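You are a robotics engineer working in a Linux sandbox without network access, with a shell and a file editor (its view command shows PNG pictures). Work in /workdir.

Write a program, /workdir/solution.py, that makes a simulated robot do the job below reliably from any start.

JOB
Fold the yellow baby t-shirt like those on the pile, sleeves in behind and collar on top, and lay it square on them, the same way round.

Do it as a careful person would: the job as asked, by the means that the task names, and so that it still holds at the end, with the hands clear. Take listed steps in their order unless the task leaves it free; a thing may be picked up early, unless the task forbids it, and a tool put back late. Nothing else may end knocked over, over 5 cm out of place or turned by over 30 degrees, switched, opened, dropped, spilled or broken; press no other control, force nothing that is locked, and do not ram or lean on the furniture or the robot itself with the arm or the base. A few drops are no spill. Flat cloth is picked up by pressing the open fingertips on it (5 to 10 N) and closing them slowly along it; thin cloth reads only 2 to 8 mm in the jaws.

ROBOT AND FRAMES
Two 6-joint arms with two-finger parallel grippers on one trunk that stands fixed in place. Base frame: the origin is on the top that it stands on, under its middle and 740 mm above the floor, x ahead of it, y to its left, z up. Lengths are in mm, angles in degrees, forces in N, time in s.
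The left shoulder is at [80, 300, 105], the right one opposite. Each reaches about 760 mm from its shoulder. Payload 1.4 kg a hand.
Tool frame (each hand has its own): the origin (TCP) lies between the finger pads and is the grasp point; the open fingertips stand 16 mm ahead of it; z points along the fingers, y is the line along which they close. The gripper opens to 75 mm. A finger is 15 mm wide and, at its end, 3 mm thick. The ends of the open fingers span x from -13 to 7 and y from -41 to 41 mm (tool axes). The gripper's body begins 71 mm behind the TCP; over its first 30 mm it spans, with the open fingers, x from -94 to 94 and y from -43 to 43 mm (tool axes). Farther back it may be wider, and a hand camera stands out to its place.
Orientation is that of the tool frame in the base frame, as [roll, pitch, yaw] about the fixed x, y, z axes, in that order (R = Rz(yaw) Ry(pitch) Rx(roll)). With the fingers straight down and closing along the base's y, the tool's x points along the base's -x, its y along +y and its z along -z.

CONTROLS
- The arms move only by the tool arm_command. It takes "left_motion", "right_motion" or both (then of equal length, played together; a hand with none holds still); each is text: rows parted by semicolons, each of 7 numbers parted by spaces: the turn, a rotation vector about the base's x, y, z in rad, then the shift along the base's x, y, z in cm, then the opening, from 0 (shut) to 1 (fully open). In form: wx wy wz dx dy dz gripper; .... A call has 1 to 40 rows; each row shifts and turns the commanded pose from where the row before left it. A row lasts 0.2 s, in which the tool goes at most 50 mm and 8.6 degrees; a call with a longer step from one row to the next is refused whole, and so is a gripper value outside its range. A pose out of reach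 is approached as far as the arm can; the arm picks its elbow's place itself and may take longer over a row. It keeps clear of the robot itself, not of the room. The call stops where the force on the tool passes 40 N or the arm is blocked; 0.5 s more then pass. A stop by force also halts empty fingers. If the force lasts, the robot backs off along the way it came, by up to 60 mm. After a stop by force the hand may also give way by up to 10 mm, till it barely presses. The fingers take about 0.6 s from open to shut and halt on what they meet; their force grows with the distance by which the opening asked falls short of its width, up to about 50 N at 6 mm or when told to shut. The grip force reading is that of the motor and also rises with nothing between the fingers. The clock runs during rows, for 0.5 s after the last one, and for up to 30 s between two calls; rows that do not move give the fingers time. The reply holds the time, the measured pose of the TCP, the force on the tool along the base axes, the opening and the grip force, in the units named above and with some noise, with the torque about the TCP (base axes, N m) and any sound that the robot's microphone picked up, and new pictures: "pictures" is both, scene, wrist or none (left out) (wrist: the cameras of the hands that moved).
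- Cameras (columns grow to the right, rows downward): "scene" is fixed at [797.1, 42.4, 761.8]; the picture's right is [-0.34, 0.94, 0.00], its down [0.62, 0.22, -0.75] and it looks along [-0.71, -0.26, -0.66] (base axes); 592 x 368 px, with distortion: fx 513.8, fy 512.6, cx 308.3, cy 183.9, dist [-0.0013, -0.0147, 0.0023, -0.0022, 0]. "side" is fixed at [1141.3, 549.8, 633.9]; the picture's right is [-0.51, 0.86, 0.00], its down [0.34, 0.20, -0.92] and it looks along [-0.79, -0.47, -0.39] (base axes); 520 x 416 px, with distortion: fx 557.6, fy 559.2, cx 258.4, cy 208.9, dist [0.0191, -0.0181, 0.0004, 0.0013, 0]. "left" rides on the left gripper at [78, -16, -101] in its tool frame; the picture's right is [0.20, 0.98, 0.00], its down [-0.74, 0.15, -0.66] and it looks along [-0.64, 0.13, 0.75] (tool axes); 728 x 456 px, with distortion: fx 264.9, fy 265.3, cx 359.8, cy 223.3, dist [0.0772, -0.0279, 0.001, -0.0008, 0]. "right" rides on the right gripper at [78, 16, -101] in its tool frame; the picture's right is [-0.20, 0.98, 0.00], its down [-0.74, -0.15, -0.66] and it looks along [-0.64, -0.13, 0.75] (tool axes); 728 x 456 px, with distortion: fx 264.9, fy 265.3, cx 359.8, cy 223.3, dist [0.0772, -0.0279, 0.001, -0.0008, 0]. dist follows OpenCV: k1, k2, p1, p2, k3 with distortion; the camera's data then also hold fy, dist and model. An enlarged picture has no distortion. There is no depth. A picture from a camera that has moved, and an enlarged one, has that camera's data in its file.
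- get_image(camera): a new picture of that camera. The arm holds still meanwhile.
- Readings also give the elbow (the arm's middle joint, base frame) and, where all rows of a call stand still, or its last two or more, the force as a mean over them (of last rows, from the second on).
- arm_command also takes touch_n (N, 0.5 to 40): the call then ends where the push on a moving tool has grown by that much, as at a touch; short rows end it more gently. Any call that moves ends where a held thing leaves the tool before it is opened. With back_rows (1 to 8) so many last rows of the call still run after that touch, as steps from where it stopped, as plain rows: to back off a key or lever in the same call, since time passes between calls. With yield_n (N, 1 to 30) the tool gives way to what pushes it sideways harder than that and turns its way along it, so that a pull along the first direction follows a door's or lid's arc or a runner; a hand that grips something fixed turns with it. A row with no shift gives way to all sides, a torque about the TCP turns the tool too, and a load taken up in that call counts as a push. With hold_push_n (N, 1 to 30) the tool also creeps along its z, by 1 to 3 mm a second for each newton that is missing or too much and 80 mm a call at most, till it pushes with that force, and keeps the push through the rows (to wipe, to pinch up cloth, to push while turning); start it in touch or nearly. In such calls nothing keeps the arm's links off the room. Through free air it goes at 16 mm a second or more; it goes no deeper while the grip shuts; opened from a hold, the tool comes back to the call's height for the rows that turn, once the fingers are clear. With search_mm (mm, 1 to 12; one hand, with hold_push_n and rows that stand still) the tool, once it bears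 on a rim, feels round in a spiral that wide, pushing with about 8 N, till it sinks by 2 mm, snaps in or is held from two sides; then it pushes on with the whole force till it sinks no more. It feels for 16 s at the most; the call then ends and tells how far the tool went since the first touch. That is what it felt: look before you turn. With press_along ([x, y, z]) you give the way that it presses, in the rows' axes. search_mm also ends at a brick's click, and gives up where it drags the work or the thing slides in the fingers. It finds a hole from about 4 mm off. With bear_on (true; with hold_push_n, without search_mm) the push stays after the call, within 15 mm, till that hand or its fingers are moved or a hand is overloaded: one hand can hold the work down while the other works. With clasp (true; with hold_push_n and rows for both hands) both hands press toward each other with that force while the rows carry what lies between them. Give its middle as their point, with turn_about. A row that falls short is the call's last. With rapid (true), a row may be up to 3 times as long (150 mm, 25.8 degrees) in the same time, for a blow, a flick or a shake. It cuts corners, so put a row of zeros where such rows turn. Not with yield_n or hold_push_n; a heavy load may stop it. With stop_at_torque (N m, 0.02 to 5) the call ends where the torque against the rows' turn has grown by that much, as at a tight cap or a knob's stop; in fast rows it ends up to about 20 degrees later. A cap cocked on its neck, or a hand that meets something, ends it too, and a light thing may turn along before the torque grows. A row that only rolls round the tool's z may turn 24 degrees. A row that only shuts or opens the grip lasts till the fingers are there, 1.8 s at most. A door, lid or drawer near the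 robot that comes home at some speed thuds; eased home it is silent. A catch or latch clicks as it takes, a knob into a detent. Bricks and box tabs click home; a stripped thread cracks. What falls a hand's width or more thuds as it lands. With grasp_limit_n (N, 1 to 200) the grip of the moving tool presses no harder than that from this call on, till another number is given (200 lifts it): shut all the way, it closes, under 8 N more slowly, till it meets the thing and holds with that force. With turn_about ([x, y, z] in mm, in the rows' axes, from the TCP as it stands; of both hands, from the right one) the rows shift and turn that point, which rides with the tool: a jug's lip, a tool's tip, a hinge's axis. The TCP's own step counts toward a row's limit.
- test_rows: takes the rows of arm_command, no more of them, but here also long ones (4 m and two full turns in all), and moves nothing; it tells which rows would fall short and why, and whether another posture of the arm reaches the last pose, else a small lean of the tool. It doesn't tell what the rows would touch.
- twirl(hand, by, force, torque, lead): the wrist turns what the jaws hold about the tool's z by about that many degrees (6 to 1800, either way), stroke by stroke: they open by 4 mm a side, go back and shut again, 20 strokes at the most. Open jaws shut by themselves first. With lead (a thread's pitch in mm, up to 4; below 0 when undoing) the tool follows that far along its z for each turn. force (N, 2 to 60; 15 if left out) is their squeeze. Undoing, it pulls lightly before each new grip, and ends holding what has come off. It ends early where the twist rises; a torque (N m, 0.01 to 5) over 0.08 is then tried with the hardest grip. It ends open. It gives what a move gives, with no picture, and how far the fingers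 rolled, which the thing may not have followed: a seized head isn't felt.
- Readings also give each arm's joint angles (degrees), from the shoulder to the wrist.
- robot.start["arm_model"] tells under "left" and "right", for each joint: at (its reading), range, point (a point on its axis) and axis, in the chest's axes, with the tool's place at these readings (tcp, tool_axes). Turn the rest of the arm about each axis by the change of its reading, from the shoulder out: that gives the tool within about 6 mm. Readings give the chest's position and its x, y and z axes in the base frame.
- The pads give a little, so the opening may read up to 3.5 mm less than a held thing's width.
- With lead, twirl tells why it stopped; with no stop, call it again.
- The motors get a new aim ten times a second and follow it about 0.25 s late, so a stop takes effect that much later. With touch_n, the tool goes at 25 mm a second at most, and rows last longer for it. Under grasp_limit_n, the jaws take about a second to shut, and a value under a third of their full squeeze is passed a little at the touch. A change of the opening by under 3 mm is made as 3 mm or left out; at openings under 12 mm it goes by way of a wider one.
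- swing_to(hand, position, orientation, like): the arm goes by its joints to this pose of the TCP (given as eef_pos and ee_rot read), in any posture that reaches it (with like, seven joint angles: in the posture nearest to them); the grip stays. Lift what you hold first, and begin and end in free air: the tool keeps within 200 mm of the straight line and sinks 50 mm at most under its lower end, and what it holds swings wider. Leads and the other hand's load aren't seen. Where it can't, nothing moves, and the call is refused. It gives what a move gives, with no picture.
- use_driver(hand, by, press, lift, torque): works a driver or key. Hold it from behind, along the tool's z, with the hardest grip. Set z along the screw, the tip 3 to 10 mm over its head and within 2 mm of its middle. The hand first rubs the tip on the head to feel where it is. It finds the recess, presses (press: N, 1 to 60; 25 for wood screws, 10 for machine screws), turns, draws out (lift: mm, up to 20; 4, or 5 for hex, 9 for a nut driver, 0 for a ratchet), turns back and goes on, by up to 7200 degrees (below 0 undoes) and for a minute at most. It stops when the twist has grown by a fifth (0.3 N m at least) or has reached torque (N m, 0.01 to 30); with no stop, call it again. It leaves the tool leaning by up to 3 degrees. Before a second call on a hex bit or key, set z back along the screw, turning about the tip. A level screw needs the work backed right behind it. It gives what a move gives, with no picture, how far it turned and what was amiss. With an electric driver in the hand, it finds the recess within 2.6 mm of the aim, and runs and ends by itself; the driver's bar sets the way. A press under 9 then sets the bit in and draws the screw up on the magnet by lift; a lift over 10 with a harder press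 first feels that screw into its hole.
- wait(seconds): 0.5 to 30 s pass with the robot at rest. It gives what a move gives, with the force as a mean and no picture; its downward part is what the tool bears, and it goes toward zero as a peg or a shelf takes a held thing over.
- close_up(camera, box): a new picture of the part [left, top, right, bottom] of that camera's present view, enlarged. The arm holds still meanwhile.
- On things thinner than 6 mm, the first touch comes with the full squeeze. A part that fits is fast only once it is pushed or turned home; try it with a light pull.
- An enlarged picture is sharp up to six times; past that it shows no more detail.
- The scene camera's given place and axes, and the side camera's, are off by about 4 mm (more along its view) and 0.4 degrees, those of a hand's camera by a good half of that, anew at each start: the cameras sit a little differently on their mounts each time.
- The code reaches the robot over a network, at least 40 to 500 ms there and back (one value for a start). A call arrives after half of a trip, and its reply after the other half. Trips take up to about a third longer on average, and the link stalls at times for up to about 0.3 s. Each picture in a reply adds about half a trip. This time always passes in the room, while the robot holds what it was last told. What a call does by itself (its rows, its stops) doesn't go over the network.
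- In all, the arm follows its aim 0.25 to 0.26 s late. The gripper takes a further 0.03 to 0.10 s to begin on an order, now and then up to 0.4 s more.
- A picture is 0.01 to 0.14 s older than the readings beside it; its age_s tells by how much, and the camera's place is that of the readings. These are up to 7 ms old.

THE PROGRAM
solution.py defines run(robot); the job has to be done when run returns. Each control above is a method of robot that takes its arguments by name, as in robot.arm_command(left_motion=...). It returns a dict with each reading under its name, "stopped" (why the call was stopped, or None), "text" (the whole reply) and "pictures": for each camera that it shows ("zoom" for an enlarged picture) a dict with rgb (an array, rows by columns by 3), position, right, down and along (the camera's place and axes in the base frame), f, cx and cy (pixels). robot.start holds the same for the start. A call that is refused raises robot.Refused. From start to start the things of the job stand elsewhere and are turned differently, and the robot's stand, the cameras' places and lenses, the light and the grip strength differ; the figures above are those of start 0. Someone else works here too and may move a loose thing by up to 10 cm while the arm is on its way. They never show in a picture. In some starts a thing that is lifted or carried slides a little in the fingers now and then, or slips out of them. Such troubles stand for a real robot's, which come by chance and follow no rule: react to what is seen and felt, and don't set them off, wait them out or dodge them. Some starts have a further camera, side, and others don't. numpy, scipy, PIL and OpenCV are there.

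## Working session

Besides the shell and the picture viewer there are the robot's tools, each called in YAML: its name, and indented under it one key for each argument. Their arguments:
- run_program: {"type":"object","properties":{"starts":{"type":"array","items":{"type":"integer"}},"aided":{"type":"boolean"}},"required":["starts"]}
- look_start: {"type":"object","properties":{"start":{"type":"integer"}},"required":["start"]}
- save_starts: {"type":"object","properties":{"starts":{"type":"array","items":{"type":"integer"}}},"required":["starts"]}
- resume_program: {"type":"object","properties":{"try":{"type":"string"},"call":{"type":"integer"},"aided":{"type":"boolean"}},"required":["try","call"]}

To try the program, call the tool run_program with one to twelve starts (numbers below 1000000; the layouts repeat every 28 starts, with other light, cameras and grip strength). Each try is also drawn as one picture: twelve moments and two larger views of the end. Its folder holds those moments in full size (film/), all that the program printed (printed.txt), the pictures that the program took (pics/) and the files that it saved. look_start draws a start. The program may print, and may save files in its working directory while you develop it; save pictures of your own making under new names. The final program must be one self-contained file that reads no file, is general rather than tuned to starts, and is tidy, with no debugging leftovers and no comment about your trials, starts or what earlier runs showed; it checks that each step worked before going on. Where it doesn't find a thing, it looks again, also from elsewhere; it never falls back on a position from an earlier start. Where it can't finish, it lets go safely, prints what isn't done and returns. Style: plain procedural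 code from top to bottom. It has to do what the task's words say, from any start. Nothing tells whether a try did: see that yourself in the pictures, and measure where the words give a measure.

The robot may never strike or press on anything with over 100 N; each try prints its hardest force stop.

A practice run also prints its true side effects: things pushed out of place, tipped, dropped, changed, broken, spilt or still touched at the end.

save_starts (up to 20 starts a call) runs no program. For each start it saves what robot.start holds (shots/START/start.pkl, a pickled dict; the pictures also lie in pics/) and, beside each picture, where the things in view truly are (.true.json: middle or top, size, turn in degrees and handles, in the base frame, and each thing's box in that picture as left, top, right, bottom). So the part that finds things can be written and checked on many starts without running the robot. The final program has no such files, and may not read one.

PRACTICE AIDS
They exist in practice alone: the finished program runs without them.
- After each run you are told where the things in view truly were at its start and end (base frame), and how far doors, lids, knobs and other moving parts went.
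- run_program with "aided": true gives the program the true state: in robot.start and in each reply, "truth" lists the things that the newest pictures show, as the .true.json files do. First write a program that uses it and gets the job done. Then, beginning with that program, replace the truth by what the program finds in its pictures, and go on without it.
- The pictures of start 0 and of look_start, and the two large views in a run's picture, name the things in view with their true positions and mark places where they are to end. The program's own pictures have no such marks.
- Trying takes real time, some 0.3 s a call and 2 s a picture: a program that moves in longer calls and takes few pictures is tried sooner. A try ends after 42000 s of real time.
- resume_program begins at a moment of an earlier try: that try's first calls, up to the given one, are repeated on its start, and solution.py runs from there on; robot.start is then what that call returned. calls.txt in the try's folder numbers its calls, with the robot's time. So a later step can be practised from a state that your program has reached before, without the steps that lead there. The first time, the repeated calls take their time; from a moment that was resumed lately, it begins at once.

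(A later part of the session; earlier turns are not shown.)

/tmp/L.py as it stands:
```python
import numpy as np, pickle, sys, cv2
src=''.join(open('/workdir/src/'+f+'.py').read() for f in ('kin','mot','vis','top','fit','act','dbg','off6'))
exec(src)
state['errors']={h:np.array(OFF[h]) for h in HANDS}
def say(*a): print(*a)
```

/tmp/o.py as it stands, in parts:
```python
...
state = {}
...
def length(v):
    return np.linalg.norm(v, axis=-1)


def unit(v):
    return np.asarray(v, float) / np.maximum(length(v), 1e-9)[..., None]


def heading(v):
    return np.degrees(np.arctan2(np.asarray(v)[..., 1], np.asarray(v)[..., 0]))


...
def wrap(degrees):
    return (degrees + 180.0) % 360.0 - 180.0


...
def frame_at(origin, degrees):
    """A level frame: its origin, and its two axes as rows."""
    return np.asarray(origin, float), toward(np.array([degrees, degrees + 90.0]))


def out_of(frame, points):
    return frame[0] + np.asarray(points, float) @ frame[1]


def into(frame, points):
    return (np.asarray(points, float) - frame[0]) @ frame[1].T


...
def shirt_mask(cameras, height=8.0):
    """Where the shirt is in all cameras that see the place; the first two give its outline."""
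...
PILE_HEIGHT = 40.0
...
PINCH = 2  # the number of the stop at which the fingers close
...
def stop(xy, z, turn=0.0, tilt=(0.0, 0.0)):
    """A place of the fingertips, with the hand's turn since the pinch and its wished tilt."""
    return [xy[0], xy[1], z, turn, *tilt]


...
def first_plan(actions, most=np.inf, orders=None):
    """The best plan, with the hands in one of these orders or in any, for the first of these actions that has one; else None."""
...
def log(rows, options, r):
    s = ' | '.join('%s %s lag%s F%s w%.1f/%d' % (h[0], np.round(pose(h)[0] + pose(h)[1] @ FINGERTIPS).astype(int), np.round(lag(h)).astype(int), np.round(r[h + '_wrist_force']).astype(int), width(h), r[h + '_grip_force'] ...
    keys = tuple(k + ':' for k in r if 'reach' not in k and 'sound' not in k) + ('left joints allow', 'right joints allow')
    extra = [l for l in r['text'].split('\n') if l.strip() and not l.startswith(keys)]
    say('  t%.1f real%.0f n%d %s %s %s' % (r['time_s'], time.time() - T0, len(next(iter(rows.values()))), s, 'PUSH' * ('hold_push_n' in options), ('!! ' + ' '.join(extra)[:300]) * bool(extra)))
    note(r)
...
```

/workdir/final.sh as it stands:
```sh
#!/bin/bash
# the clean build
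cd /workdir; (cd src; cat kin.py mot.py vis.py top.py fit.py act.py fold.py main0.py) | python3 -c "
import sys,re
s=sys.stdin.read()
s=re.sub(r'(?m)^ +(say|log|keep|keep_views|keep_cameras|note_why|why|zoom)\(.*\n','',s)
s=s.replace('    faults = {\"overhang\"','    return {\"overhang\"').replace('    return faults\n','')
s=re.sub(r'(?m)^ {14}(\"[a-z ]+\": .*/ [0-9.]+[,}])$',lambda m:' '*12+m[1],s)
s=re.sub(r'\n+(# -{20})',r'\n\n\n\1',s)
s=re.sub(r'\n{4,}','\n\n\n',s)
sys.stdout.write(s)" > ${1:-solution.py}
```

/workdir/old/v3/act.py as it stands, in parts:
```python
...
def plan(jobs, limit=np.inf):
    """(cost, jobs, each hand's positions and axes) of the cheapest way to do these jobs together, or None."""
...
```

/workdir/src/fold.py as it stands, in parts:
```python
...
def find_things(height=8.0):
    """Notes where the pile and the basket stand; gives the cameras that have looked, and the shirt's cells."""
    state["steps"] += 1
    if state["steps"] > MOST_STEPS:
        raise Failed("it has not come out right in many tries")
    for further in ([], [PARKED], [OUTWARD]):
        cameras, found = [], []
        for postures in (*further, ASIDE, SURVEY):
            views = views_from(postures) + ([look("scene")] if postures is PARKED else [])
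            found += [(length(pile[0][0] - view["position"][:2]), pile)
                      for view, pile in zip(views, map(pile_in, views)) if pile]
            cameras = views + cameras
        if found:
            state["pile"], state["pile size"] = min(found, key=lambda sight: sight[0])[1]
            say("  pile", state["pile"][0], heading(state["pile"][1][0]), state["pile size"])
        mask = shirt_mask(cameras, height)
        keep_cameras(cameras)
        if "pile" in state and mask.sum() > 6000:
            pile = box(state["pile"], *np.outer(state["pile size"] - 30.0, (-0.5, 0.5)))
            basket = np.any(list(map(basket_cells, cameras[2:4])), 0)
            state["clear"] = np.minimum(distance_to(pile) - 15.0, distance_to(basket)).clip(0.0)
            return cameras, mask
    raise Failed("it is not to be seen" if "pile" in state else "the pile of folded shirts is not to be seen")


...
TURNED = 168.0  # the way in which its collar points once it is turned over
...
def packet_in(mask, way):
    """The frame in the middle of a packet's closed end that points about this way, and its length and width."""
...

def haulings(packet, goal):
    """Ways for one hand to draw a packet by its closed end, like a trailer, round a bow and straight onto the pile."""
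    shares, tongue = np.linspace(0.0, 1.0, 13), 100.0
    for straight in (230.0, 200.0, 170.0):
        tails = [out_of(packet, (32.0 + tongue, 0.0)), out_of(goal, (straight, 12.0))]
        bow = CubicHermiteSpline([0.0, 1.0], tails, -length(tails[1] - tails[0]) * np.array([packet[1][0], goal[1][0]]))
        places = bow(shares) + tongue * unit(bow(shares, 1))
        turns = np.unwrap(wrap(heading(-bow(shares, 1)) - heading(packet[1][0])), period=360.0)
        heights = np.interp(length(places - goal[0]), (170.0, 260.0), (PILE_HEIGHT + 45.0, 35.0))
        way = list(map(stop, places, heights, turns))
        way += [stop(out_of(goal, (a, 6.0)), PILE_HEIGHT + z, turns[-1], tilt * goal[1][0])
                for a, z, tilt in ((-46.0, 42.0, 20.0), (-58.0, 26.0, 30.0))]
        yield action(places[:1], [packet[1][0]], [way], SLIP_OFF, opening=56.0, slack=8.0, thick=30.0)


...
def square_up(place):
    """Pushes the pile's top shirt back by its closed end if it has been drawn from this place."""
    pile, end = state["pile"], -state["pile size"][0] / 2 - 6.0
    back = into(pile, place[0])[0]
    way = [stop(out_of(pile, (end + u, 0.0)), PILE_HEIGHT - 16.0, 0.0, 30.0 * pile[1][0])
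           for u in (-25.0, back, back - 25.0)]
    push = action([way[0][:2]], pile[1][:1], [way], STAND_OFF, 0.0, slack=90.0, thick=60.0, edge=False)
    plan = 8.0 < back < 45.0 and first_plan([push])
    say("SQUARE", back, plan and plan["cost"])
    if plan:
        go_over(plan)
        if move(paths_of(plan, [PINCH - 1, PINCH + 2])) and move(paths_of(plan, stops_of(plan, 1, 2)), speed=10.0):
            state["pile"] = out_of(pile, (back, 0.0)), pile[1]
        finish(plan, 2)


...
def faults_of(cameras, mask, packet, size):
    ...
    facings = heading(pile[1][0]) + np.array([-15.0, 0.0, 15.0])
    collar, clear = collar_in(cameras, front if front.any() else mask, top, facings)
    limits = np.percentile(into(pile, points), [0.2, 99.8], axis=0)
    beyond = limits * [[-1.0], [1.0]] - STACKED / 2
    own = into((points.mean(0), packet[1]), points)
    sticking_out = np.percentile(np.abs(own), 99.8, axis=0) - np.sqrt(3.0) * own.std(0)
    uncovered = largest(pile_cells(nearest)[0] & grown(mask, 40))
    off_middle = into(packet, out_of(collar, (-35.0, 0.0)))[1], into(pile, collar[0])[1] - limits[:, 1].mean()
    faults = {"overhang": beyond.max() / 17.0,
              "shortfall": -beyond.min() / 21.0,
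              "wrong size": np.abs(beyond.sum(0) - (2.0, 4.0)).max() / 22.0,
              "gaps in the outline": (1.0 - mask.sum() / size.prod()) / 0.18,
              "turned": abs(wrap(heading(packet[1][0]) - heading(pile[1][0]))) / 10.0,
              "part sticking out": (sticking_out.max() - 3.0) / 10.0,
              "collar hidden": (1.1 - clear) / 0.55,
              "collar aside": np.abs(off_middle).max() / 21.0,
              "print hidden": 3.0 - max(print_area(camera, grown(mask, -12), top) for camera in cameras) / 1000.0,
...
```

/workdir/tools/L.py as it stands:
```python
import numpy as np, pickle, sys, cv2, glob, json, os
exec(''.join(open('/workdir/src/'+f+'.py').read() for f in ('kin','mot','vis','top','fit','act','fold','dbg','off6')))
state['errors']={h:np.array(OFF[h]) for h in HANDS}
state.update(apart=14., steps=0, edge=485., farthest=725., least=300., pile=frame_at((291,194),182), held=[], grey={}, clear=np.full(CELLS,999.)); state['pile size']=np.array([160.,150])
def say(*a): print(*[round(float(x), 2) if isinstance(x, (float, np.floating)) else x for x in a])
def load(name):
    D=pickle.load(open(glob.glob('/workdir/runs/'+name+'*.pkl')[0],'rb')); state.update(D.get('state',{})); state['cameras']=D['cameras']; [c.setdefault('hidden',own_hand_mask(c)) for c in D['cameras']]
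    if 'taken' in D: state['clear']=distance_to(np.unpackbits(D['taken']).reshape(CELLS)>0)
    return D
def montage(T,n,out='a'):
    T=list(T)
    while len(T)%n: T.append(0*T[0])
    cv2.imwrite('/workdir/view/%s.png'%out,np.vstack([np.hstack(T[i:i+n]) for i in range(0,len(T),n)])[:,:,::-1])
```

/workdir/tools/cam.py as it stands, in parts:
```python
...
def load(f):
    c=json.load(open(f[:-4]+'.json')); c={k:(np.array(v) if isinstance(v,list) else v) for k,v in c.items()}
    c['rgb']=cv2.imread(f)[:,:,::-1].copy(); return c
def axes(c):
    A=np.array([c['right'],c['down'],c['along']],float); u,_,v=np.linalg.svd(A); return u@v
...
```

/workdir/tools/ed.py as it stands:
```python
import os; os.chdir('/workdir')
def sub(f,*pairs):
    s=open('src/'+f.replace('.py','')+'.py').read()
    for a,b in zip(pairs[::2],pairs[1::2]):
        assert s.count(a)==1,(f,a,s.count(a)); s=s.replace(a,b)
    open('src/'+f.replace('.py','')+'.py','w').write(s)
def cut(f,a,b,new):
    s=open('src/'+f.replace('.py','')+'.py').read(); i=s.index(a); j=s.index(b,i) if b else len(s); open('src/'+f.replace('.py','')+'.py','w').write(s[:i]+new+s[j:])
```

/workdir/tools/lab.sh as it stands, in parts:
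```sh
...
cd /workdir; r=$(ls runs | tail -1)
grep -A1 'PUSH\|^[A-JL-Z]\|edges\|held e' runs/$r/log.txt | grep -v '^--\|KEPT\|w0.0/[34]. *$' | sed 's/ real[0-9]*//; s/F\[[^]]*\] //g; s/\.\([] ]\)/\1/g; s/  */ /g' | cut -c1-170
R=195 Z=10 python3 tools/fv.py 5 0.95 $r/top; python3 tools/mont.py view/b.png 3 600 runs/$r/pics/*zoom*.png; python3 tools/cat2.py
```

```bash
cd /workdir; ls runs/078_start271 runs/078_start271/film shots | tr '\n' ' '; for s in 7 14 19 23; do python3 - <<E
import json,glob
for f in sorted(glob.glob('/workdir/shots/$s/pics/*.true.json')):
    t=json.load(open(f)); t=t if isinstance(t,list) else t.get('things',t)
    print($s,f[-20:],[(x['name'][:14],[int(v) for v in x.get('centre',[0])],x.get('yaw')) for x in t])
E
done
```

```text
runs/078_start271: cal.pkl calls.txt film film.png pics printed.txt solution.py top18_end.pkl top19_end.pkl top32_end.pkl top33_end.pkl top34_end.pkl top44_end.pkl top45_end.pkl top58_end.pkl  runs/078_start271/film: 00_0s.png 01_75s.png 02_118s.png 03_200s.png 04_330s.png 05_463s.png 06_695s.png 07_911s.png 08_1084s.png 09_1294s.png 10_1514s.png 11_1734s.png  shots: 0 1 10 11 12 13 14 15 16 17 18 19 2 20 21 22 23 24 25 26 27 28 29 3 4 5 6 7 8 9 7 s/000_left.true.json [('baby t-shirt', [222, -182, 28], None), ('shallow wash b', [421, 227, 28], -82.0), ('folded baby t-', [125, -557, 30], -89.0), ('folded baby t-', [121, -555, 10], -91.0)]
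7 /000_right.true.json [('baby t-shirt', [222, -182, 28], None), ('shallow wash b', [421, 227, 28], -82.0), ('folded baby t-', [125, -557, 30], -89.0), ('folded baby t-', [121, -555, 10], -91.0)]
7 /000_scene.true.json [('baby t-shirt', [222, -182, 28], None), ('shallow wash b', [421, 227, 28], -82.0), ('folded baby t-', [125, -557, 30], -89.0), ('folded baby t-', [121, -555, 10], -91.0)]
7 s/000_side.true.json [('baby t-shirt', [222, -182, 28], None), ('shallow wash b', [421, 227, 28], -82.0), ('folded baby t-', [125, -557, 30], -89.0), ('folded baby t-', [121, -555, 10], -91.0)]
14 s/000_left.true.json [('baby t-shirt', [211, -153, 28], None), ('shallow wash b', [395, 307, 28], -76.0), ('folded baby t-', [186, -504, 30], -82.0), ('folded baby t-', [182, -502, 10], -85.0)]
14 /000_right.true.json [('baby t-shirt', [211, -153, 28], None), ('shallow wash b', [395, 307, 28], -76.0), ('folded baby t-', [186, -504, 30], -82.0), ('folded baby t-', [182, -502, 10], -85.0)]
14 /000_scene.true.json [('baby t-shirt', [211, -153, 28], None), ('shallow wash b', [395, 307, 28], -76.0), ('folded baby t-', [186, -504, 30], -82.0), ('folded baby t-', [182, -502, 10], -85.0)]
14 s/000_side.true.json [('baby t-shirt', [211, -153, 28], None), ('shallow wash b', [395, 307, 28], -76.0), ('folded baby t-', [186, -504, 30], -82.0), ('folded baby t-', [182, -502, 10], -85.0)]
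19 s/000_left.true.json [('baby t-shirt', [217, -186, 28], None), ('shallow wash b', [394, 261, 28], -79.0), ('folded baby t-', [139, -537, 30], -86.0), ('folded baby t-', [135, -535, 10], -88.0)]
19 /000_right.true.json [('baby t-shirt', [217, -186, 28], None), ('shallow wash b', [394, 261, 28], -79.0), ('folded baby t-', [139, -537, 30], -86.0), ('folded baby t-', [135, -535, 10], -88.0)]
19 /000_scene.true.json [('baby t-shirt', [217, -186, 28], None), ('shallow wash b', [394, 261, 28], -79.0), ('folded baby t-', [139, -537, 30], -86.0), ('folded baby t-', [135, -535, 10], -88.0)]
19 s/000_side.true.json [('baby t-shirt', [217, -186, 28], None), ('shallow wash b', [394, 261, 28], -79.0), ('folded baby t-', [139, -537, 30], -86.0), ('folded baby t-', [135, -535, 10], -88.0)]
23 s/000_left.true.json [('baby t-shirt', [191, -113, 28], None), ('shallow wash b', [423, 254, 28], -84.0)]
23 /000_right.true.json [('baby t-shirt', [191, -113, 28], None), ('shallow wash b', [423, 254, 28], -84.0)]
23 /000_scene.true.json [('baby t-shirt', [191, -113, 28], None), ('shallow wash b', [423, 254, 28], -84.0)]
23 s/000_side.true.json [('baby t-shirt', [191, -113, 28], None), ('shallow wash b', [423, 254, 28], -84.0)]
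```

```bash
cd /workdir; for r in 072_start203 072_start210 072_start215 072_start219 072_start231 076_start243 076_start247 077_start259; do echo == $r; grep -B9 -A14 SQUARE runs/$r/log.txt | grep -v gone | cut -c1-210 | sed -e 's/real[0-9]* //' | grep -E "pile|SQUARE|PACKET|RESULT|n[0-9]+ r " | tail -15; done
```

```text
== 072_start203
  t348.5 n2 r [  71 -555   83] lag[4 1 1] F[ 2  2 -2] w3.6/54  
  pile now [  94. -559.] 9.96 {1: [99, -559, -90], 0: [121, -555, -91]}
  t350.6 n4 r [  42 -561   84] lag[6 0 1] F[ 1  3 -1] w3.4/54  
  t351.4 n1 r [  30 -562   70] lag[ 5 -1 -1] F[1 0 0] w3.4/54  
  t352.9 n5 r [  -2 -571  132] lag[3 2 1] F[ 2  1 -1] w35.7/0  
SQUARE 26.98 6.02
  t357.0 n4 r [ -15 -573   31] lag[-2 -5 -4] F[1 0 1] w0.0/41  
  t358.8 n6 r [  30 -569   28] lag[4 0 0] F[-3 -2  0] w0.0/41  
  t359.6 n1 r [   6 -574   29] lag[ 3  0 -1] F[ 2  2 -1] w0.0/42  
  t361.1 n5 r [   5 -578  105] lag[ 4  4 -1] F[ 1  0 -2] w0.0/41  
PACKET [  37. -564.] 2.72 [173. 158.] 0.92
RESULT [11. -9.  7. -7.] faults [77. 42.  9. 42. 66. 26. 62. 10. 46. 87.  0.]
== 072_start210
  t359.4 n2 r [ 140 -507   84] lag[0 3 1] F[ 1  3 -2] w4.2/52  
  pile now [ 158. -518.] 7.8 {1: [161, -509, -82], 0: [181, -502, -85]}
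  t361.9 n4 r [ 111 -519   83] lag[1 0 1] F[ 1  2 -2] w4.2/52  
  t362.8 n1 r [  98 -519   69] lag[ 2 -1 -1] F[ 1 -1  1] w4.2/52  
  t364.4 n5 r [  65 -529  130] lag[1 4 3] F[1 2 0] w35.6/0  
SQUARE 29.49 5.08
  t369.0 n4 r [  50 -529   29] lag[-1 -4 -1] F[0 0 1] w0.0/40  
  t370.8 n6 r [  99 -523   27] lag[ 3 -3  1] F[-2 -2  1] w0.0/40  
  t371.7 n1 r [  77 -531   28] lag[1 2 1] F[1 1 0] w0.0/41  
  t373.6 n5 r [  76 -532  101] lag[1 3 3] F[ 0 -1 -2] w0.0/40  
PACKET [ 110. -510.] 9.06 [170. 150.] 0.92
RESULT [ -4.  -1. -26.  15.] faults [106. 116.  63.  42.  11.  43.  35.   3.  24.  53.   0.]
== 072_start215
  t362.1 n2 r [  86 -539   85] lag[ 4  3 -1] F[ 1  2 -2] w3.6/56  
  pile now [ 107. -510.] 2.58 {1: [114, -540, -88], 0: [133, -535, -89]}
  t365.4 n4 r [  58 -509   86] lag[ 2  3 -2] F[-1 -2  0] w3.6/56  
  t366.6 n1 r [  46 -505   72] lag[ 2 -1 -4] F[ 0 -1  1] w3.6/56  
  t368.4 n5 r [   9 -514  131] lag[4 6 2] F[2 1 0] w36.4/0  
SQUARE 28.14 5.61
  t373.3 n4 r [  -3 -511   31] lag[-3 -3 -3] F[1 0 2] w0.0/39  
  t375.5 n6 r [  46 -510   28] lag[ 2 -2  0] F[-1 -1  0] w0.0/38  
  t376.5 n1 r [  20 -515   28] lag[3 2 1] F[2 1 0] w0.0/39  
  t378.3 n5 r [  19 -517   99] lag[4 4 5] F[ 0 -2 -1] w0.0/38  
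PACKET [  44. -497.] -13.78 [181. 148.] 0.95
RESULT [15. -0. 21. -7.] faults [151.  30.  63.  30. 149.  15.  11.  12.   7.  21. 146.]
== 072_start219
  t378.8 n2 r [  51 -513   83] lag[1 1 1] F[ 2  1 -2] w3.8/16  
  pile now [  79. -527.] -2.08 {1: [85, -519, -91], 0: [95, -516, -93]}
  t381.6 n4 r [  33 -519   83] lag[0 0 1] F[ 2  3 -2] w3.8/16  
  t382.6 n1 r [  19 -517   69] lag[ 2 -1 -1] F[0 0 1] w3.8/16  
  t384.4 n5 r [ -17 -520  131] lag[3 3 2] F[1 0 0] w35.7/0  
SQUARE 18.75 5.19
  t389.1 n4 r [ -31 -519   31] lag[-2 -3 -3] F[1 0 1] w0.0/38  
  t390.8 n5 r [   9 -521   27] lag[ 2 -3  2] F[-2 -1 -1] w0.0/38  
  t391.7 n1 r [ -16 -525   26] lag[2 1 3] F[2 2 0] w0.0/38  
  t393.4 n5 r [ -18 -525   99] lag[4 2 5] F[ 1 -1 -1] w0.0/38  
PACKET [  15. -503.] -10.46 [176. 165.] 0.9
RESULT [ 0.  1. -2. 11.] faults [76.  9. 33. 57. 76. 50. 85. 34. 68. 49.  0.]
== 072_start231
  t445.6 n2 r [  74 -556   81] lag[2 3 2] F[ 0  2 -2] w4.2/53  
  pile now [  94. -522.] 2.45 {1: [98, -557, -91], 0: [118, -555, -92]}
  t448.4 n4 r [  46 -520   84] lag[1 3 1] F[-1 -2  0] w4.2/54  
  t449.4 n1 r [  33 -517   69] lag[2 0 0] F[-1 -1  1] w4.2/54  
  t451.1 n5 r [  -4 -525  130] lag[4 5 3] F[ 2  1 -2] w36.3/0  
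SQUARE 27.0 4.99
  t455.3 n4 r [ -19 -520   29] lag[ 0 -6 -1] F[1 0 1] w0.0/37  
  t457.2 n6 r [  30 -522   29] lag[ 2 -2  0] F[-3 -2  1] w0.0/37  
  t458.2 n1 r [   5 -526   28] lag[2 1 0] F[ 1  2 -1] w0.0/38  
  t459.9 n5 r [   4 -530  102] lag[4 4 2] F[ 0  0 -2] w0.0/38  
PACKET [  34. -521.] -10.46 [181. 157.] 0.88
RESULT [ 20.  -2.  18. -11.] faults [144.  52.  78.  68. 117.  61.  41.  31.  22.  83. 155.]
== 076_start243
  t298.7 n2 r [383 -67  52] lag[ 4  3 -3] F[-1 -1  0] w55.6/0  
  t299.8 n2 r [386 -63   8] lag[ 4  2 -3] F[-1  0  0] w55.6/0  
  t302.6 n10 r [374 -60  -1] lag[-8  1 -5] F[ 3  1 11] w5.1/10 PUSH 
  t311.1 n39 r [  91 -537   86] lag[-1  1 -2] F[ 1  3 -2] w4.6/7  
  pile now [ 117. -527.] -0.11 {1: [121, -539, -92], 0: [131, -536, -89]}
  t313.9 n4 r [  77 -538   85] lag[-2  1 -1] F[1 1 0] w4.6/6  
  t315.0 n1 r [  64 -536   69] lag[-1 -2 -1] F[1 0 0] w4.6/6  
  t316.7 n5 r [  27 -545  131] lag[1 4 2] F[2 1 0] w35.9/0  
SQUARE 14.75 4.14
  t321.4 n4 r [  10 -542   31] lag[-1 -5 -3] F[1 0 1] w0.0/42  
  t322.9 n4 r [  47 -541   27] lag[ 3 -4  1] F[-3 -1  1] w0.0/43  
  t323.8 n1 r [  23 -547   28] lag[1 0 1] F[2 2 0] w0.0/43  
  t325.6 n5 r [  22 -548  100] lag[2 1 4] F[ 0 -1 -1] w0.0/43  
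PACKET [  62. -533.] -1.21 [178. 166.] 0.91
RESULT [-8. 12.  0.  3.] faults [ 83.  36.   8.  52.  48.  41.  58.  48.  48. 142.   0.]
== 076_start247
  t434.5 n2 r [391 -68  51] lag[ 4  2 -2] F[-1  0  1] w56.4/0  
  t435.7 n2 r [396 -67   7] lag[ 3  2 -2] F[0 0 2] w56.4/0  
  t438.4 n10 r [379 -63  -4] lag[-3  1 -5] F[ 2  1 11] w6.6/10 PUSH 
  t447.2 n40 r [  51 -515   83] lag[0 2 1] F[ 1  2 -1] w5.6/5  
  pile now [  85. -519.] 5.72 {1: [100, -519, -91], 0: [96, -516, -93]}
  t450.1 n4 r [  43 -514   83] lag[0 1 1] F[ 1  1 -2] w5.6/5  
  t451.1 n1 r [  30 -512   69] lag[ 1 -1 -1] F[0 0 1] w5.6/4  
  t452.9 n5 r [  -7 -516  131] lag[2 4 2] F[ 2  1 -2] w35.6/0  
SQUARE 9.12 5.4
  t457.7 n4 r [ -23 -514   29] lag[-1 -4 -2] F[ 0 -1  2] w0.0/38  
  t459.4 n4 r [   8 -516   27] lag[ 3 -2  2] F[-3 -2 -1] w0.0/39  
  t460.3 n1 r [ -16 -519   27] lag[1 1 2] F[2 1 1] w0.0/38  
  t462.2 n5 r [ -16 -518  100] lag[2 0 4] F[ 0 -1 -1] w0.0/38  
PACKET [  18. -500.] -11.23 [172. 143.] 0.96
RESULT [ 5.  2. -5.  0.] faults [34. 21. 32. 23. 92. 17. 37. 54. 25. 61.  0.]
== 077_start259
  t316.4 n2 r [376 -70  52] lag[ 7  3 -3] F[-1 -1  1] w55.8/0  
  t317.5 n2 r [384 -65   6] lag[ 4  0 -2] F[ 0 -1  2] w55.8/0  
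  t320.2 n10 r [372 -63   1] lag[-7  1 -5] F[ 3 -1 10] w5.9/11 PUSH 
  t328.5 n38 r [  73 -551   86] lag[ 2 -3 -2] F[ 2  3 -2] w3.5/53  
  pile now [  96. -556.] 8.17 {1: [102, -558, -95], 0: [116, -556, -93]}
  t331.1 n4 r [  52 -552   85] lag[ 2 -2 -1] F[ 1  3 -2] w3.5/53  
  t332.0 n1 r [  38 -551   70] lag[ 4 -3 -2] F[0 0 0] w3.5/53  
  t333.7 n5 r [   4 -559  133] lag[ 4  4 -1] F[2 2 0] w36.3/0  
SQUARE 20.93 4.47
  t338.4 n4 r [ -14 -558   29] lag[ 2 -3 -1] F[-1  0  2] w0.0/38  
  t340.1 n5 r [  30 -558   26] lag[ 4 -2  3] F[-3 -2  0] w0.0/38  
  t341.0 n1 r [   3 -564   27] lag[6 3 1] F[1 2 0] w0.0/38  
  t342.7 n5 r [   4 -562   97] lag[5 1 6] F[ 1 -2 -1] w0.0/38  
PACKET [  33. -553.] -2.96 [176. 167.] 0.9
RESULT [ 5. -3.  5.  1.] faults [31. 15. 11. 55. 34. 40. 73. 67. 52. 16.  0.]
```

```bash
cd /workdir; cat > tools/hl3.py <<'E'
# planned hauls in the pile's frame, and a trailer drawn along them
exec(open('/workdir/tools/L.py').read())
for r in sys.argv[1:]:
    for f in sorted(glob.glob('/workdir/runs/%s/top*_stack.pkl'%r)):
        D=load(f[len('/workdir/runs/'):-4]); plan=D['plan']
        if len(plan['jobs'])>1: continue
        job=plan['jobs']['right']; places,axes=plan['routes']['right']; pile=state['pile']
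        pts=into(pile,job['stops'][PINCH:-4,:2])
        if length(pts[0])<200: continue
        out=[]
        for L in (70,100,130):
            t=pts[0]+L*(pile[1]@job['inward'])
            for a,b in zip(pts,pts[1:]):
                for p in np.linspace(a,b,30): t=p+L*unit(t-p)
            out.append(round(heading(t-p),1))
        print(f[14:36],'pile',pile[0],round(heading(pile[1][0])),'sense',plan['senses'],'cost',round(plan['cost']),'trailer',out)
        print('   u',pts[-8:,0],'v',pts[-8:,1]); a=axes[PINCH:-4]
        print('   yaw',(wrap(2*(heading(a[-8:,:2,1])-heading(pile[1][0])))/2),'roll of x',np.degrees(np.arcsin(a[[0,*range(-8,0)],2,0])))
E
python3 tools/hl3.py 072_start203 072_start231 077_start259 072_start210 072_start215 076_start243 072_start219 076_start247
```

```text
072_start203/top12_sta pile [ 122. -560.] 1 sense (1.0,) cost 3 trailer [np.float64(0.5), np.float64(1.7), np.float64(5.2)]
   u [239. 209. 180. 155. 130.  42. -46. -58.] v [-36. -32. -28.  -8.  12.   9.   6.   6.]
   yaw [59. 46. 33. 18.  3.  3.  4.  6.] roll of x [-9. -4. -4. -4. -4. -5. -5. -6. -7.]
072_start231/top14_sta pile [ 122. -558.] 0 sense (1.0,) cost 3 trailer [np.float64(0.5), np.float64(1.7), np.float64(5.3)]
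   u [239. 209. 180. 155. 130.  42. -46. -58.] v [-37. -33. -29.  -8.  12.   9.   6.   6.]
   yaw [60. 47. 33. 18.  3.  3.  4.  5.] roll of x [-8. -3. -4. -4. -4. -5. -5. -6. -7.]
077_start259/top11_sta pile [ 121. -559.] 1 sense (1.0,) cost 3 trailer [np.float64(0.5), np.float64(1.7), np.float64(5.2)]
   u [238. 209. 180. 155. 130.  42. -46. -58.] v [-36. -32. -28.  -8.  12.   9.   6.   6.]
   yaw [60. 46. 33. 18.  4.  4.  5.  6.] roll of x [-8. -4. -4. -4. -4. -5. -5. -6. -7.]
072_start210/top12_sta pile [ 186. -504.] 7 sense (1.0,) cost 4 trailer [np.float64(0.4), np.float64(1.7), np.float64(5.7)]
   u [231. 203. 175. 152. 130.  42. -46. -58.] v [-44. -36. -29.  -9.  12.   9.   6.   6.]
   yaw [58. 44. 30. 16.  1.  1.  2.  3.] roll of x [-14. -16. -16. -15. -14. -13. -12. -10.  -8.]
072_start215/top11_sta pile [ 136. -539.] 4 sense (1.0,) cost 3 trailer [np.float64(0.5), np.float64(1.7), np.float64(5.3)]
   u [233. 205. 177. 154. 130.  42. -46. -58.] v [-38. -33. -29.  -8.  12.   9.   6.   6.]
   yaw [56. 43. 31. 16.  1.  1.  3.  5.] roll of x [-12.  -8.  -8.  -8.  -9.  -9. -10. -11. -11.]
076_start243/top10_sta pile [ 136. -539.] 4 sense (1.0,) cost 3 trailer [np.float64(0.5), np.float64(1.7), np.float64(5.3)]
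   u [233. 205. 177. 154. 130.  42. -46. -58.] v [-38. -33. -29.  -8.  12.   9.   6.   6.]
   yaw [56. 43. 30. 16.  1.  1.  3.  5.] roll of x [-11.  -8.  -9.  -9. -10. -11. -11. -12. -12.]
072_start219/top12_sta pile [  98. -520.] -2 sense (1.0,) cost 3 trailer [np.float64(0.5), np.float64(1.7), np.float64(5.3)]
   u [234. 206. 178. 154. 130.  42. -46. -58.] v [-37. -33. -28.  -8.  12.   9.   6.   6.]
   yaw [53. 40. 27. 13. -2. -2. -1.  1.] roll of x [-11.  -4.  -5.  -5.  -5.  -6.  -7.  -7.  -8.]
076_start247/top14_sta pile [  98. -520.] -1 sense (1.0,) cost 3 trailer [np.float64(0.5), np.float64(1.7), np.float64(5.3)]
   u [233. 205. 177. 154. 130.  42. -46. -58.] v [-38. -34. -29.  -9.  12.   9.   6.   6.]
   yaw [55. 42. 29. 14. -1. -1.  1.  2.] roll of x [-11.  -5.  -6.  -6.  -6.  -7.  -8.  -8.  -9.]
```

```bash
cd /workdir; python3 - <<'E'
import glob,re,ast,numpy as np
for f in sorted(glob.glob('runs/0[67]*/log.txt')):
    s=open(f).read()
    P=[(int(a),int(b),float(c)) for a,b,c in re.findall(r'  pile \[\s*(-?\d+)\.\s+(-?\d+)\.\] (-?[\d.]+)',s)]
    T=[ast.literal_eval(x) for x in re.findall(r'(\{[01]: \[.*?\]\})',s)]
    if not P: continue
    P=np.array(P); d=(P[:,2]-P[0,2]+180)%360-180; m=np.hypot(*(P[:,:2]-P[0,:2]).T)
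    if np.abs(d).max()>4 or m.max()>15: print(f[5:-8],len(P),'turns',sorted(set(np.round(d/2).astype(int)*2)).__repr__().replace('np.int64',''),'moved',int(m.max()),T[:1],T[-1:])
E
```

```text
066_start63 14 turns [(-6), (0), (2)] moved 35 [] []
066_start68 14 turns [(-14), (-12), (-10), (0)] moved 24 [] []
068_start101 19 turns [(-10), (-8), (-6), (0), (2)] moved 13 [] []
068_start96 18 turns [(-8), (-6), (-2), (0), (2)] moved 35 [] []
068_start98 25 turns [(-8), (-6), (0)] moved 28 [] []
069_start112 21 turns [(-6), (-4), (0)] moved 20 [] []
069_start113 20 turns [(0), (10), (12)] moved 23 [] []
070_start152 14 turns [(-14), (-10), (-8), (0)] moved 49 [] []
070_start157 12 turns [(-4), (-2), (0), (2), (6)] moved 56 [] []
071_start175 13 turns [(-4), (0)] moved 24 [] []
072_start208 20 turns [(-10), (-8), (-4), (-2), (0)] moved 21 [{1: [224, 141, 90], 0: [227, 138, 88]}] [{1: [203, 152, 82], 0: [211, 149, 81]}]
072_start215 19 turns [(-8), (0)] moved 6 [{1: [139, -537, -86], 0: [135, -535, -88]}] [{1: [138, -542, -93], 0: [134, -536, -89]}]
072_start231 20 turns [(-8), (-6), (0)] moved 10 [{1: [125, -557, -89], 0: [121, -555, -91]}] [{1: [115, -561, -96], 0: [119, -555, -92]}]
076_start242 16 turns [(-8), (-6), (-4), (-2), (0), (2)] moved 25 [{1: [275, 144, 87], 0: [278, 141, 85]}] [{1: [255, 149, 82], 0: [266, 145, 82]}]
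076_start243 17 turns [(-8), (0)] moved 2 [{1: [139, -537, -86], 0: [135, -535, -88]}] [{1: [141, -538, -93], 0: [133, -536, -89]}]
076_start244 15 turns [(-8), (0), (2)] moved 18 [{1: [302, 163, 85], 0: [305, 160, 83]}] [{1: [286, 173, 77], 0: [293, 170, 77]}]
076_start247 18 turns [(-8), (-6), (0), (2)] moved 4 [{1: [100, -519, -91], 0: [96, -516, -93]}] [{1: [103, -519, -96], 0: [95, -517, -93]}]
076_start250 16 turns [(0), (12)] moved 36 [{1: [328, 161, 92], 0: [331, 159, 89]}] [{1: [294, 151, 103], 0: [311, 149, 96]}]
```

```bash
cd /workdir; python3 - <<'E'
exec(open('/workdir/tools/ed.py').read())
sub('fold',
'''    """Notes where the pile and the basket stand; gives the cameras that have looked, and the shirt's cells."""
''','''    """Notes where the pile and the basket stand; gives the cameras that have looked, and the shirt's cells.

    If the pile's top shirt has been turned since the first look, the pile counts as turned by half of that.
    """
''',
'''            state["pile"], state["pile size"] = min(found, key=lambda sight: sight[0])[1]
''','''            (middle, axes), state["pile size"] = min(found, key=lambda sight: sight[0])[1]
            state["pile"] = frame_at(middle, heading(axes[0] + state.setdefault("pile's first way", axes[0])))
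''',
'''    """Ways for one hand to draw a packet by its closed end, like a trailer, round a bow and straight onto the pile."""
    shares, tongue = np.linspace(0.0, 1.0, 13), 100.0
''','''    """Ways for one hand to draw a packet by its closed end, like a trailer, round a bow and straight onto the pile.

    The last stretch runs a little askew, against the way in which the tail swings out of the bow.
    """
    shares, tongue, goal = np.linspace(0.0, 1.0, 13), 100.0, frame_at(pile[0], heading(pile[1][0]) + 6.5)
''',
'def haulings(packet, goal):','def haulings(packet, pile):',
'stop(out_of(pile, (end + u, 0.0)), PILE_HEIGHT - 16.0','stop(out_of(pile, (end + u, -6.0)), PILE_HEIGHT - 16.0',
'beyond.max() / 17.0','beyond.max() / 19.0')
E
cat > tools/hl4.py <<'E'
# plans the present haul at stored moments
exec(open('/workdir/tools/L.py').read())
for r in ('077_start259/top11','072_start210/top12','076_start243/top10','076_start247/top14'):
    D=load(r); m=shirt_mask(D['cameras'],18.); packet,size=packet_in(m,TURNED); pile=state['pile']; t0=time.time()
    plans=[first_plan([a]) for a in haulings(packet,pile)]; plan=next(filter(None,plans))
    job=plan['jobs']['right']; places,axes=plan['routes']['right']; pts=into(pile,job['stops'][PINCH:-4,:2]); out=[]
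    for L in (70,100,130):
        t=pts[0]+L*(pile[1]@job['inward'])
        for a,b in zip(pts,pts[1:]):
            for p in np.linspace(a,b,30): t=p+L*unit(t-p)
        out.append(round(float(heading(t-p)),1))
    print(r,[p and round(p['cost']) for p in plans],plan['senses'],'trailer',out,'max x',job['stops'][:,0].max().round(),round(time.time()-t0,1))
    print('   u',pts[:,0],'\n   v',pts[:,1],'\n   z',job['stops'][PINCH:-4,2]); a=axes[PINCH:-4]
    print('   yaw',(wrap(2*(heading(a[-8:,:2,1])-heading(pile[1][0])))/2),'roll of x',np.degrees(np.arcsin(a[[0,*range(-8,0)],2,0])))
E
python3 tools/hl4.py
```

```text
077_start259/top11 [3, 3, 2] (1.0,) trailer [7.1, 8.2, 11.5] max x 441.0 0.8
   u [241. 241. 241. 265. 282. 298. 310. 319. 322. 318. 304. 277. 234. 179. 153. 128.  41. -46. -58.] 
   v [493. 493. 493. 443. 394. 343. 288. 231. 172. 115.  62.  19.  -8.  -5.  11.  27.  14.   1.  -1.] 
   z [ 0. 14. 35. 35. 35. 35. 35. 35. 35. 35. 35. 35. 49. 80. 82. 85. 84. 82. 66.]
   yaw [79. 62. 38. 24. 11. 11. 12. 13.] roll of x [-8. -4. -4. -5. -5. -5. -6. -7. -8.]
072_start210/top12 [3, 3, 3] (1.0,) trailer [6.9, 8.2, 11.9] max x 478.0 0.9
   u [219. 219. 219. 238. 256. 273. 288. 299. 305. 304. 293. 269. 228. 201. 174. 151. 128.  41. -46. -58.] 
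   v [418. 418. 418. 374. 331. 286. 238. 188. 137.  87.  42.   5. -16. -12.  -7.  10.  27.  14.   1.  -1.] 
   z [ 0. 14. 35. 35. 35. 35. 35. 35. 35. 35. 35. 35. 53. 68. 83. 84. 85. 84. 82. 66.]
   yaw [57. 45. 32. 19.  5.  6.  7.  8.] roll of x [-14. -10.  -9.  -8.  -8.  -8.  -8.  -8.  -9.]
076_start243/top10 [3, 3, 3] (1.0,) trailer [7.0, 8.2, 11.6] max x 443.0 0.8
   u [256. 256. 256. 278. 291. 302. 312. 318. 318. 312. 297. 271. 229. 176. 152. 128.  41. -46. -58.] 
   v [461. 461. 461. 411. 363. 315. 264. 211. 156. 103.  54.  14. -10.  -6.  10.  27.  14.   1.  -1.] 
   z [ 0. 14. 35. 35. 35. 35. 35. 35. 35. 35. 35. 35. 52. 81. 83. 85. 84. 82. 66.]
   yaw [79. 63. 40. 26. 13. 13. 16. 18.] roll of x [-11.  -9. -10. -11. -12. -13. -15. -16. -18.]
076_start247/top14 [4, 4, 4] (1.0,) trailer [7.0, 8.2, 11.6] max x 420.0 0.8
   u [261. 261. 261. 284. 296. 305. 313. 318. 318. 312. 296. 270. 229. 177. 152. 128.  41. -46. -58.] 
   v [463. 463. 463. 412. 363. 315. 264. 211. 157. 104.  55.  15. -10.  -7.  10.  27.  14.   1.  -1.] 
   z [ 0. 14. 35. 35. 35. 35. 35. 35. 35. 35. 35. 35. 52. 81. 83. 85. 84. 82. 66.]
   yaw [78. 62. 39. 25. 12. 12. 14. 17.] roll of x [-12.  -7.  -7.  -8.  -9. -10. -11. -13. -15.]
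```

```bash
cd /workdir; sed -i "s/\"pile's first way\"/\"pile way\"/" src/fold.py; ./final.sh; awk 'length>120' solution.py | wc -l; python3 -m pyflakes solution.py 2>&1 | head; diff old/final078.py solution.py; time python3 tools/fake.py solution.py 077_start259 /tmp/out.txt | tail -5
```

```text
0
python3.13: No module named pyflakes
1019c1019,1022
<     """Notes where the pile and the basket stand; gives the cameras that have looked, and the shirt's cells."""
---
>     """Notes where the pile and the basket stand; gives the cameras that have looked, and the shirt's cells.
> 
>     If the pile's top shirt has been turned since the first look, the pile counts as turned by half of that.
>     """
1031c1034,1035
<             state["pile"], state["pile size"] = min(found, key=lambda sight: sight[0])[1]
---
>             (middle, axes), state["pile size"] = min(found, key=lambda sight: sight[0])[1]
>             state["pile"] = frame_at(middle, heading(axes[0] + state.setdefault("pile way", axes[0])))
1375,1377c1379,1384
< def haulings(packet, goal):
<     """Ways for one hand to draw a packet by its closed end, like a trailer, round a bow and straight onto the pile."""
<     shares, tongue = np.linspace(0.0, 1.0, 13), 100.0
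---
> def haulings(packet, pile):
>     """Ways for one hand to draw a packet by its closed end, like a trailer, round a bow and straight onto the pile.
> 
>     The last stretch runs a little askew, against the way in which the tail swings out of the bow.
>     """
>     shares, tongue, goal = np.linspace(0.0, 1.0, 13), 100.0, frame_at(pile[0], heading(pile[1][0]) + 6.5)
1422c1429
<     way = [stop(out_of(pile, (end + u, 0.0)), PILE_HEIGHT - 16.0, 0.0, 30.0 * pile[1][0])
---
>     way = [stop(out_of(pile, (end + u, -6.0)), PILE_HEIGHT - 16.0, 0.0, 30.0 * pile[1][0])
1488c1495
<     return {"overhang": beyond.max() / 17.0,
---
>     return {"overhang": beyond.max() / 19.0,
The t-shirt lies folded on the pile.
107 12
real	0m22.105s
user	0m32.731s
sys	0m0.559s
```

run_program:
  starts: [275,287,294,299,303,315,322,327,331,343,350,355]

```text
start 275: the program ran to its end; ended at 1196 s after 385 calls; force stops 0; side effects: none; picture: runs/079_start275/film.png
truly, at the start (base frame, mm): baby t-shirt middle [191.0, -113.0, 28.0], its own corners (two of the hem, then the upper outer ends) [[165.0, -131.0, 1.0], [194.0, -156.0, 1.0], [250.0, -96.0, 1.0], [119.0, -182.0, 24.0]], the middle of its top edge [137.0, -52.0, 8.0], 25% lying open; shallow wash basket middle [423.0, 254.0, 28.0], turned -84.0 degrees
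truly, at the end (base frame, mm): baby t-shirt middle [97.0, -516.0, 53.0], its own corners (two of the hem, then the upper outer ends) [[166.0, -463.0, 47.0], [178.0, -569.0, 48.0], [153.0, -526.0, 47.0], [143.0, -507.0, 50.0]], the middle of its top edge [184.0, -524.0, 42.0], 30% lying open
The t-shirt lies folded on the pile.

start 287: the program ran to its end; ended at 1898 s after 670 calls; force stops 0; side effects: none; picture: runs/079_start287/film.png
truly, at the start (base frame, mm): baby t-shirt middle [222.0, -182.0, 28.0], its own corners (two of the hem, then the upper outer ends) [[193.0, -193.0, 1.0], [214.0, -225.0, 1.0], [284.0, -182.0, 1.0], [135.0, -231.0, 24.0]], the middle of its top edge [185.0, -110.0, 8.0], 25% lying open; shallow wash basket middle [421.0, 227.0, 28.0], turned -82.0 degrees; folded baby t-shirt middle [125.0, -557.0, 30.0], turned -89.0 degrees
truly, at the end (base frame, mm): baby t-shirt middle [104.0, -569.0, 54.0], its own corners (two of the hem, then the upper outer ends) [[175.0, -499.0, 46.0], [163.0, -609.0, 52.0], [134.0, -619.0, 50.0], [144.0, -550.0, 52.0]], the middle of its top edge [193.0, -588.0, 32.0], 29% lying open
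The t-shirt lies folded on the pile.

start 294: the program ran to its end; ended at 397 s after 134 calls; force stops 0; side effects: none; picture: runs/079_start294/film.png
truly, at the start (base frame, mm): baby t-shirt middle [211.0, -153.0, 28.0], its own corners (two of the hem, then the upper outer ends) [[189.0, -175.0, 1.0], [222.0, -195.0, 1.0], [266.0, -125.0, 1.0], [153.0, -235.0, 24.0]], the middle of its top edge [146.0, -104.0, 8.0], 25% lying open; shallow wash basket middle [395.0, 307.0, 28.0], turned -76.0 degrees; folded baby t-shirt middle [186.0, -504.0, 30.0], turned -82.0 degrees; folded baby t-shirt middle [182.0, -502.0, 10.0], turned -85.0 degrees
truly, at the end (base frame, mm): baby t-shirt middle [177.0, -497.0, 55.0], its own corners (two of the hem, then the upper outer ends) [[225.0, -419.0, 44.0], [244.0, -508.0, 48.0], [227.0, -553.0, 55.0], [203.0, -458.0, 46.0]], the middle of its top edge [273.0, -494.0, 39.0], 29% lying open
The t-shirt lies folded on the pile.

start 299: the program ran to its end; ended at 695 s after 230 calls; force stops 0; side effects: none; picture: runs/079_start299/film.png
truly, at the start (base frame, mm): baby t-shirt middle [217.0, -186.0, 28.0], its own corners (two of the hem, then the upper outer ends) [[189.0, -200.0, 1.0], [214.0, -230.0, 1.0], [278.0, -179.0, 1.0], [136.0, -244.0, 24.0]], the middle of its top edge [172.0, -119.0, 8.0], 25% lying open; shallow wash basket middle [394.0, 261.0, 28.0], turned -79.0 degrees; folded baby t-shirt middle [139.0, -537.0, 30.0], turned -86.0 degrees
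truly, at the end (base frame, mm): baby t-shirt middle [129.0, -552.0, 56.0], its own corners (two of the hem, then the upper outer ends) [[197.0, -504.0, 47.0], [204.0, -582.0, 45.0], [159.0, -614.0, 55.0], [136.0, -569.0, 47.0]], the middle of its top edge [229.0, -555.0, 40.0], 27% lying open
The t-shirt lies folded on the pile.

start 303: the program ran to its end; ended at 433 s after 132 calls; force stops 0; side effects: none; picture: runs/079_start303/film.png
truly, at the start (base frame, mm): baby t-shirt middle [191.0, -113.0, 28.0], its own corners (two of the hem, then the upper outer ends) [[165.0, -131.0, 1.0], [194.0, -156.0, 1.0], [250.0, -96.0, 1.0], [119.0, -182.0, 24.0]], the middle of its top edge [137.0, -52.0, 8.0], 25% lying open; shallow wash basket middle [423.0, 254.0, 28.0], turned -84.0 degrees; folded baby t-shirt middle [100.0, -519.0, 30.0], turned -91.0 degrees; folded baby t-shirt middle [96.0, -516.0, 10.0], turned -93.0 degrees
truly, at the end (base frame, mm): baby t-shirt middle [97.0, -528.0, 55.0], its own corners (two of the hem, then the upper outer ends) [[167.0, -466.0, 43.0], [162.0, -589.0, 47.0], [75.0, -591.0, 58.0], [151.0, -542.0, 51.0]], the middle of its top edge [197.0, -532.0, 38.0], 29% lying open
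The t-shirt lies folded on the pile.

start 315: the program ran to its end; ended at 493 s after 163 calls; force stops 0; side effects: none; picture: runs/079_start315/film.png
truly, at the start (base frame, mm): baby t-shirt middle [222.0, -182.0, 28.0], its own corners (two of the hem, then the upper outer ends) [[193.0, -193.0, 1.0], [214.0, -225.0, 1.0], [284.0, -182.0, 1.0], [135.0, -231.0, 24.0]], the middle of its top edge [185.0, -110.0, 8.0], 25% lying open; shallow wash basket middle [421.0, 227.0, 28.0], turned -82.0 degrees
truly, at the end (base frame, mm): baby t-shirt middle [112.0, -564.0, 54.0], its own corners (two of the hem, then the upper outer ends) [[179.0, -523.0, 58.0], [184.0, -624.0, 45.0], [159.0, -612.0, 54.0], [116.0, -564.0, 46.0]], the middle of its top edge [207.0, -571.0, 42.0], 29% lying open
The t-shirt lies folded on the pile.

start 322: the program ran to its end; ended at 1277 s after 381 calls; force stops 0; side effects: none; picture: runs/079_start322/film.png
truly, at the start (base frame, mm): baby t-shirt middle [211.0, -153.0, 28.0], its own corners (two of the hem, then the upper outer ends) [[189.0, -175.0, 1.0], [222.0, -195.0, 1.0], [266.0, -125.0, 1.0], [153.0, -235.0, 24.0]], the middle of its top edge [146.0, -104.0, 8.0], 25% lying open; shallow wash basket middle [395.0, 307.0, 28.0], turned -76.0 degrees; folded baby t-shirt middle [186.0, -504.0, 30.0], turned -82.0 degrees; folded baby t-shirt middle [182.0, -502.0, 10.0], turned -85.0 degrees
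truly, at the end (base frame, mm): baby t-shirt middle [198.0, -503.0, 54.0], its own corners (two of the hem, then the upper outer ends) [[237.0, -444.0, 47.0], [269.0, -527.0, 46.0], [261.0, -563.0, 50.0], [206.0, -481.0, 45.0]], the middle of its top edge [284.0, -478.0, 33.0], 27% lying open
The t-shirt lies folded on the pile.

start 327: the program ran to its end; ended at 2337 s after 720 calls; force stops 0; side effects: none; picture: runs/079_start327/film.png
truly, at the start (base frame, mm): baby t-shirt middle [217.0, -186.0, 28.0], its own corners (two of the hem, then the upper outer ends) [[189.0, -200.0, 1.0], [214.0, -230.0, 1.0], [278.0, -179.0, 1.0], [136.0, -244.0, 24.0]], the middle of its top edge [172.0, -119.0, 8.0], 25% lying open; shallow wash basket middle [394.0, 261.0, 28.0], turned -79.0 degrees; folded baby t-shirt middle [139.0, -537.0, 30.0], turned -86.0 degrees; folded baby t-shirt middle [135.0, -535.0, 10.0], turned -88.0 degrees
truly, at the end (base frame, mm): baby t-shirt middle [112.0, -548.0, 54.0], its own corners (two of the hem, then the upper outer ends) [[178.0, -453.0, 53.0], [176.0, -595.0, 47.0], [143.0, -623.0, 55.0], [146.0, -497.0, 46.0]], the middle of its top edge [213.0, -556.0, 45.0], 31% lying open
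Not done: the t-shirt is not neatly folded and stacked: it lies folded on the pile, but with a fault (creases)

start 331: the program ran to its end; ended at 470 s after 137 calls; force stops 0; side effects: none; picture: runs/079_start331/film.png
truly, at the start (base frame, mm): baby t-shirt middle [191.0, -113.0, 28.0], its own corners (two of the hem, then the upper outer ends) [[165.0, -131.0, 1.0], [194.0, -156.0, 1.0], [250.0, -96.0, 1.0], [119.0, -182.0, 24.0]], the middle of its top edge [137.0, -52.0, 8.0], 25% lying open; shallow wash basket middle [423.0, 254.0, 28.0], turned -84.0 degrees
truly, at the end (base frame, mm): baby t-shirt middle [84.0, -521.0, 55.0], its own corners (two of the hem, then the upper outer ends) [[146.0, -471.0, 49.0], [150.0, -538.0, 48.0], [111.0, -574.0, 52.0], [86.0, -477.0, 49.0]], the middle of its top edge [180.0, -525.0, 40.0], 27% lying open
The t-shirt lies folded on the pile.

start 343: the program ran to its end; ended at 1095 s after 383 calls; force stops 0; side effects: none; picture: runs/079_start343/film.png
truly, at the start (base frame, mm): baby t-shirt middle [222.0, -182.0, 28.0], its own corners (two of the hem, then the upper outer ends) [[193.0, -193.0, 1.0], [214.0, -225.0, 1.0], [284.0, -182.0, 1.0], [135.0, -231.0, 24.0]], the middle of its top edge [185.0, -110.0, 8.0], 25% lying open; shallow wash basket middle [421.0, 227.0, 28.0], turned -82.0 degrees; folded baby t-shirt middle [125.0, -557.0, 30.0], turned -89.0 degrees; folded baby t-shirt middle [121.0, -555.0, 10.0], turned -91.0 degrees
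truly, at the end (base frame, mm): baby t-shirt middle [102.0, -565.0, 54.0], its own corners (two of the hem, then the upper outer ends) [[183.0, -532.0, 46.0], [174.0, -605.0, 48.0], [125.0, -605.0, 49.0], [101.0, -596.0, 48.0]], the middle of its top edge [193.0, -551.0, 42.0], 27% lying open
The t-shirt lies folded on the pile.

start 350: the program ran to its end; ended at 390 s after 135 calls; force stops 0; side effects: none; picture: runs/079_start350/film.png
truly, at the start (base frame, mm): baby t-shirt middle [211.0, -153.0, 28.0], its own corners (two of the hem, then the upper outer ends) [[189.0, -175.0, 1.0], [222.0, -195.0, 1.0], [266.0, -125.0, 1.0], [153.0, -235.0, 24.0]], the middle of its top edge [146.0, -104.0, 8.0], 25% lying open; shallow wash basket middle [395.0, 307.0, 28.0], turned -76.0 degrees; folded baby t-shirt middle [186.0, -504.0, 30.0], turned -82.0 degrees; folded baby t-shirt middle [182.0, -502.0, 10.0], turned -85.0 degrees
truly, at the end (base frame, mm): baby t-shirt middle [173.0, -501.0, 55.0], its own corners (two of the hem, then the upper outer ends) [[233.0, -442.0, 48.0], [251.0, -538.0, 46.0], [205.0, -464.0, 57.0], [171.0, -485.0, 45.0]], the middle of its top edge [273.0, -495.0, 42.0], 29% lying open
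The t-shirt lies folded on the pile.

start 355: the program ran to its end; ended at 443 s after 142 calls; force stops 0; side effects: none; picture: runs/079_start355/film.png
truly, at the start (base frame, mm): baby t-shirt middle [217.0, -186.0, 28.0], its own corners (two of the hem, then the upper outer ends) [[189.0, -200.0, 1.0], [214.0, -230.0, 1.0], [278.0, -179.0, 1.0], [136.0, -244.0, 24.0]], the middle of its top edge [172.0, -119.0, 8.0], 25% lying open; shallow wash basket middle [394.0, 261.0, 28.0], turned -79.0 degrees; folded baby t-shirt middle [139.0, -537.0, 30.0], turned -86.0 degrees; folded baby t-shirt middle [135.0, -535.0, 10.0], turned -88.0 degrees
truly, at the end (base frame, mm): baby t-shirt middle [135.0, -545.0, 54.0], its own corners (two of the hem, then the upper outer ends) [[178.0, -465.0, 60.0], [189.0, -592.0, 57.0], [170.0, -605.0, 56.0], [176.0, -499.0, 45.0]], the middle of its top edge [230.0, -547.0, 41.0], 29% lying open
The t-shirt lies folded on the pile.
```

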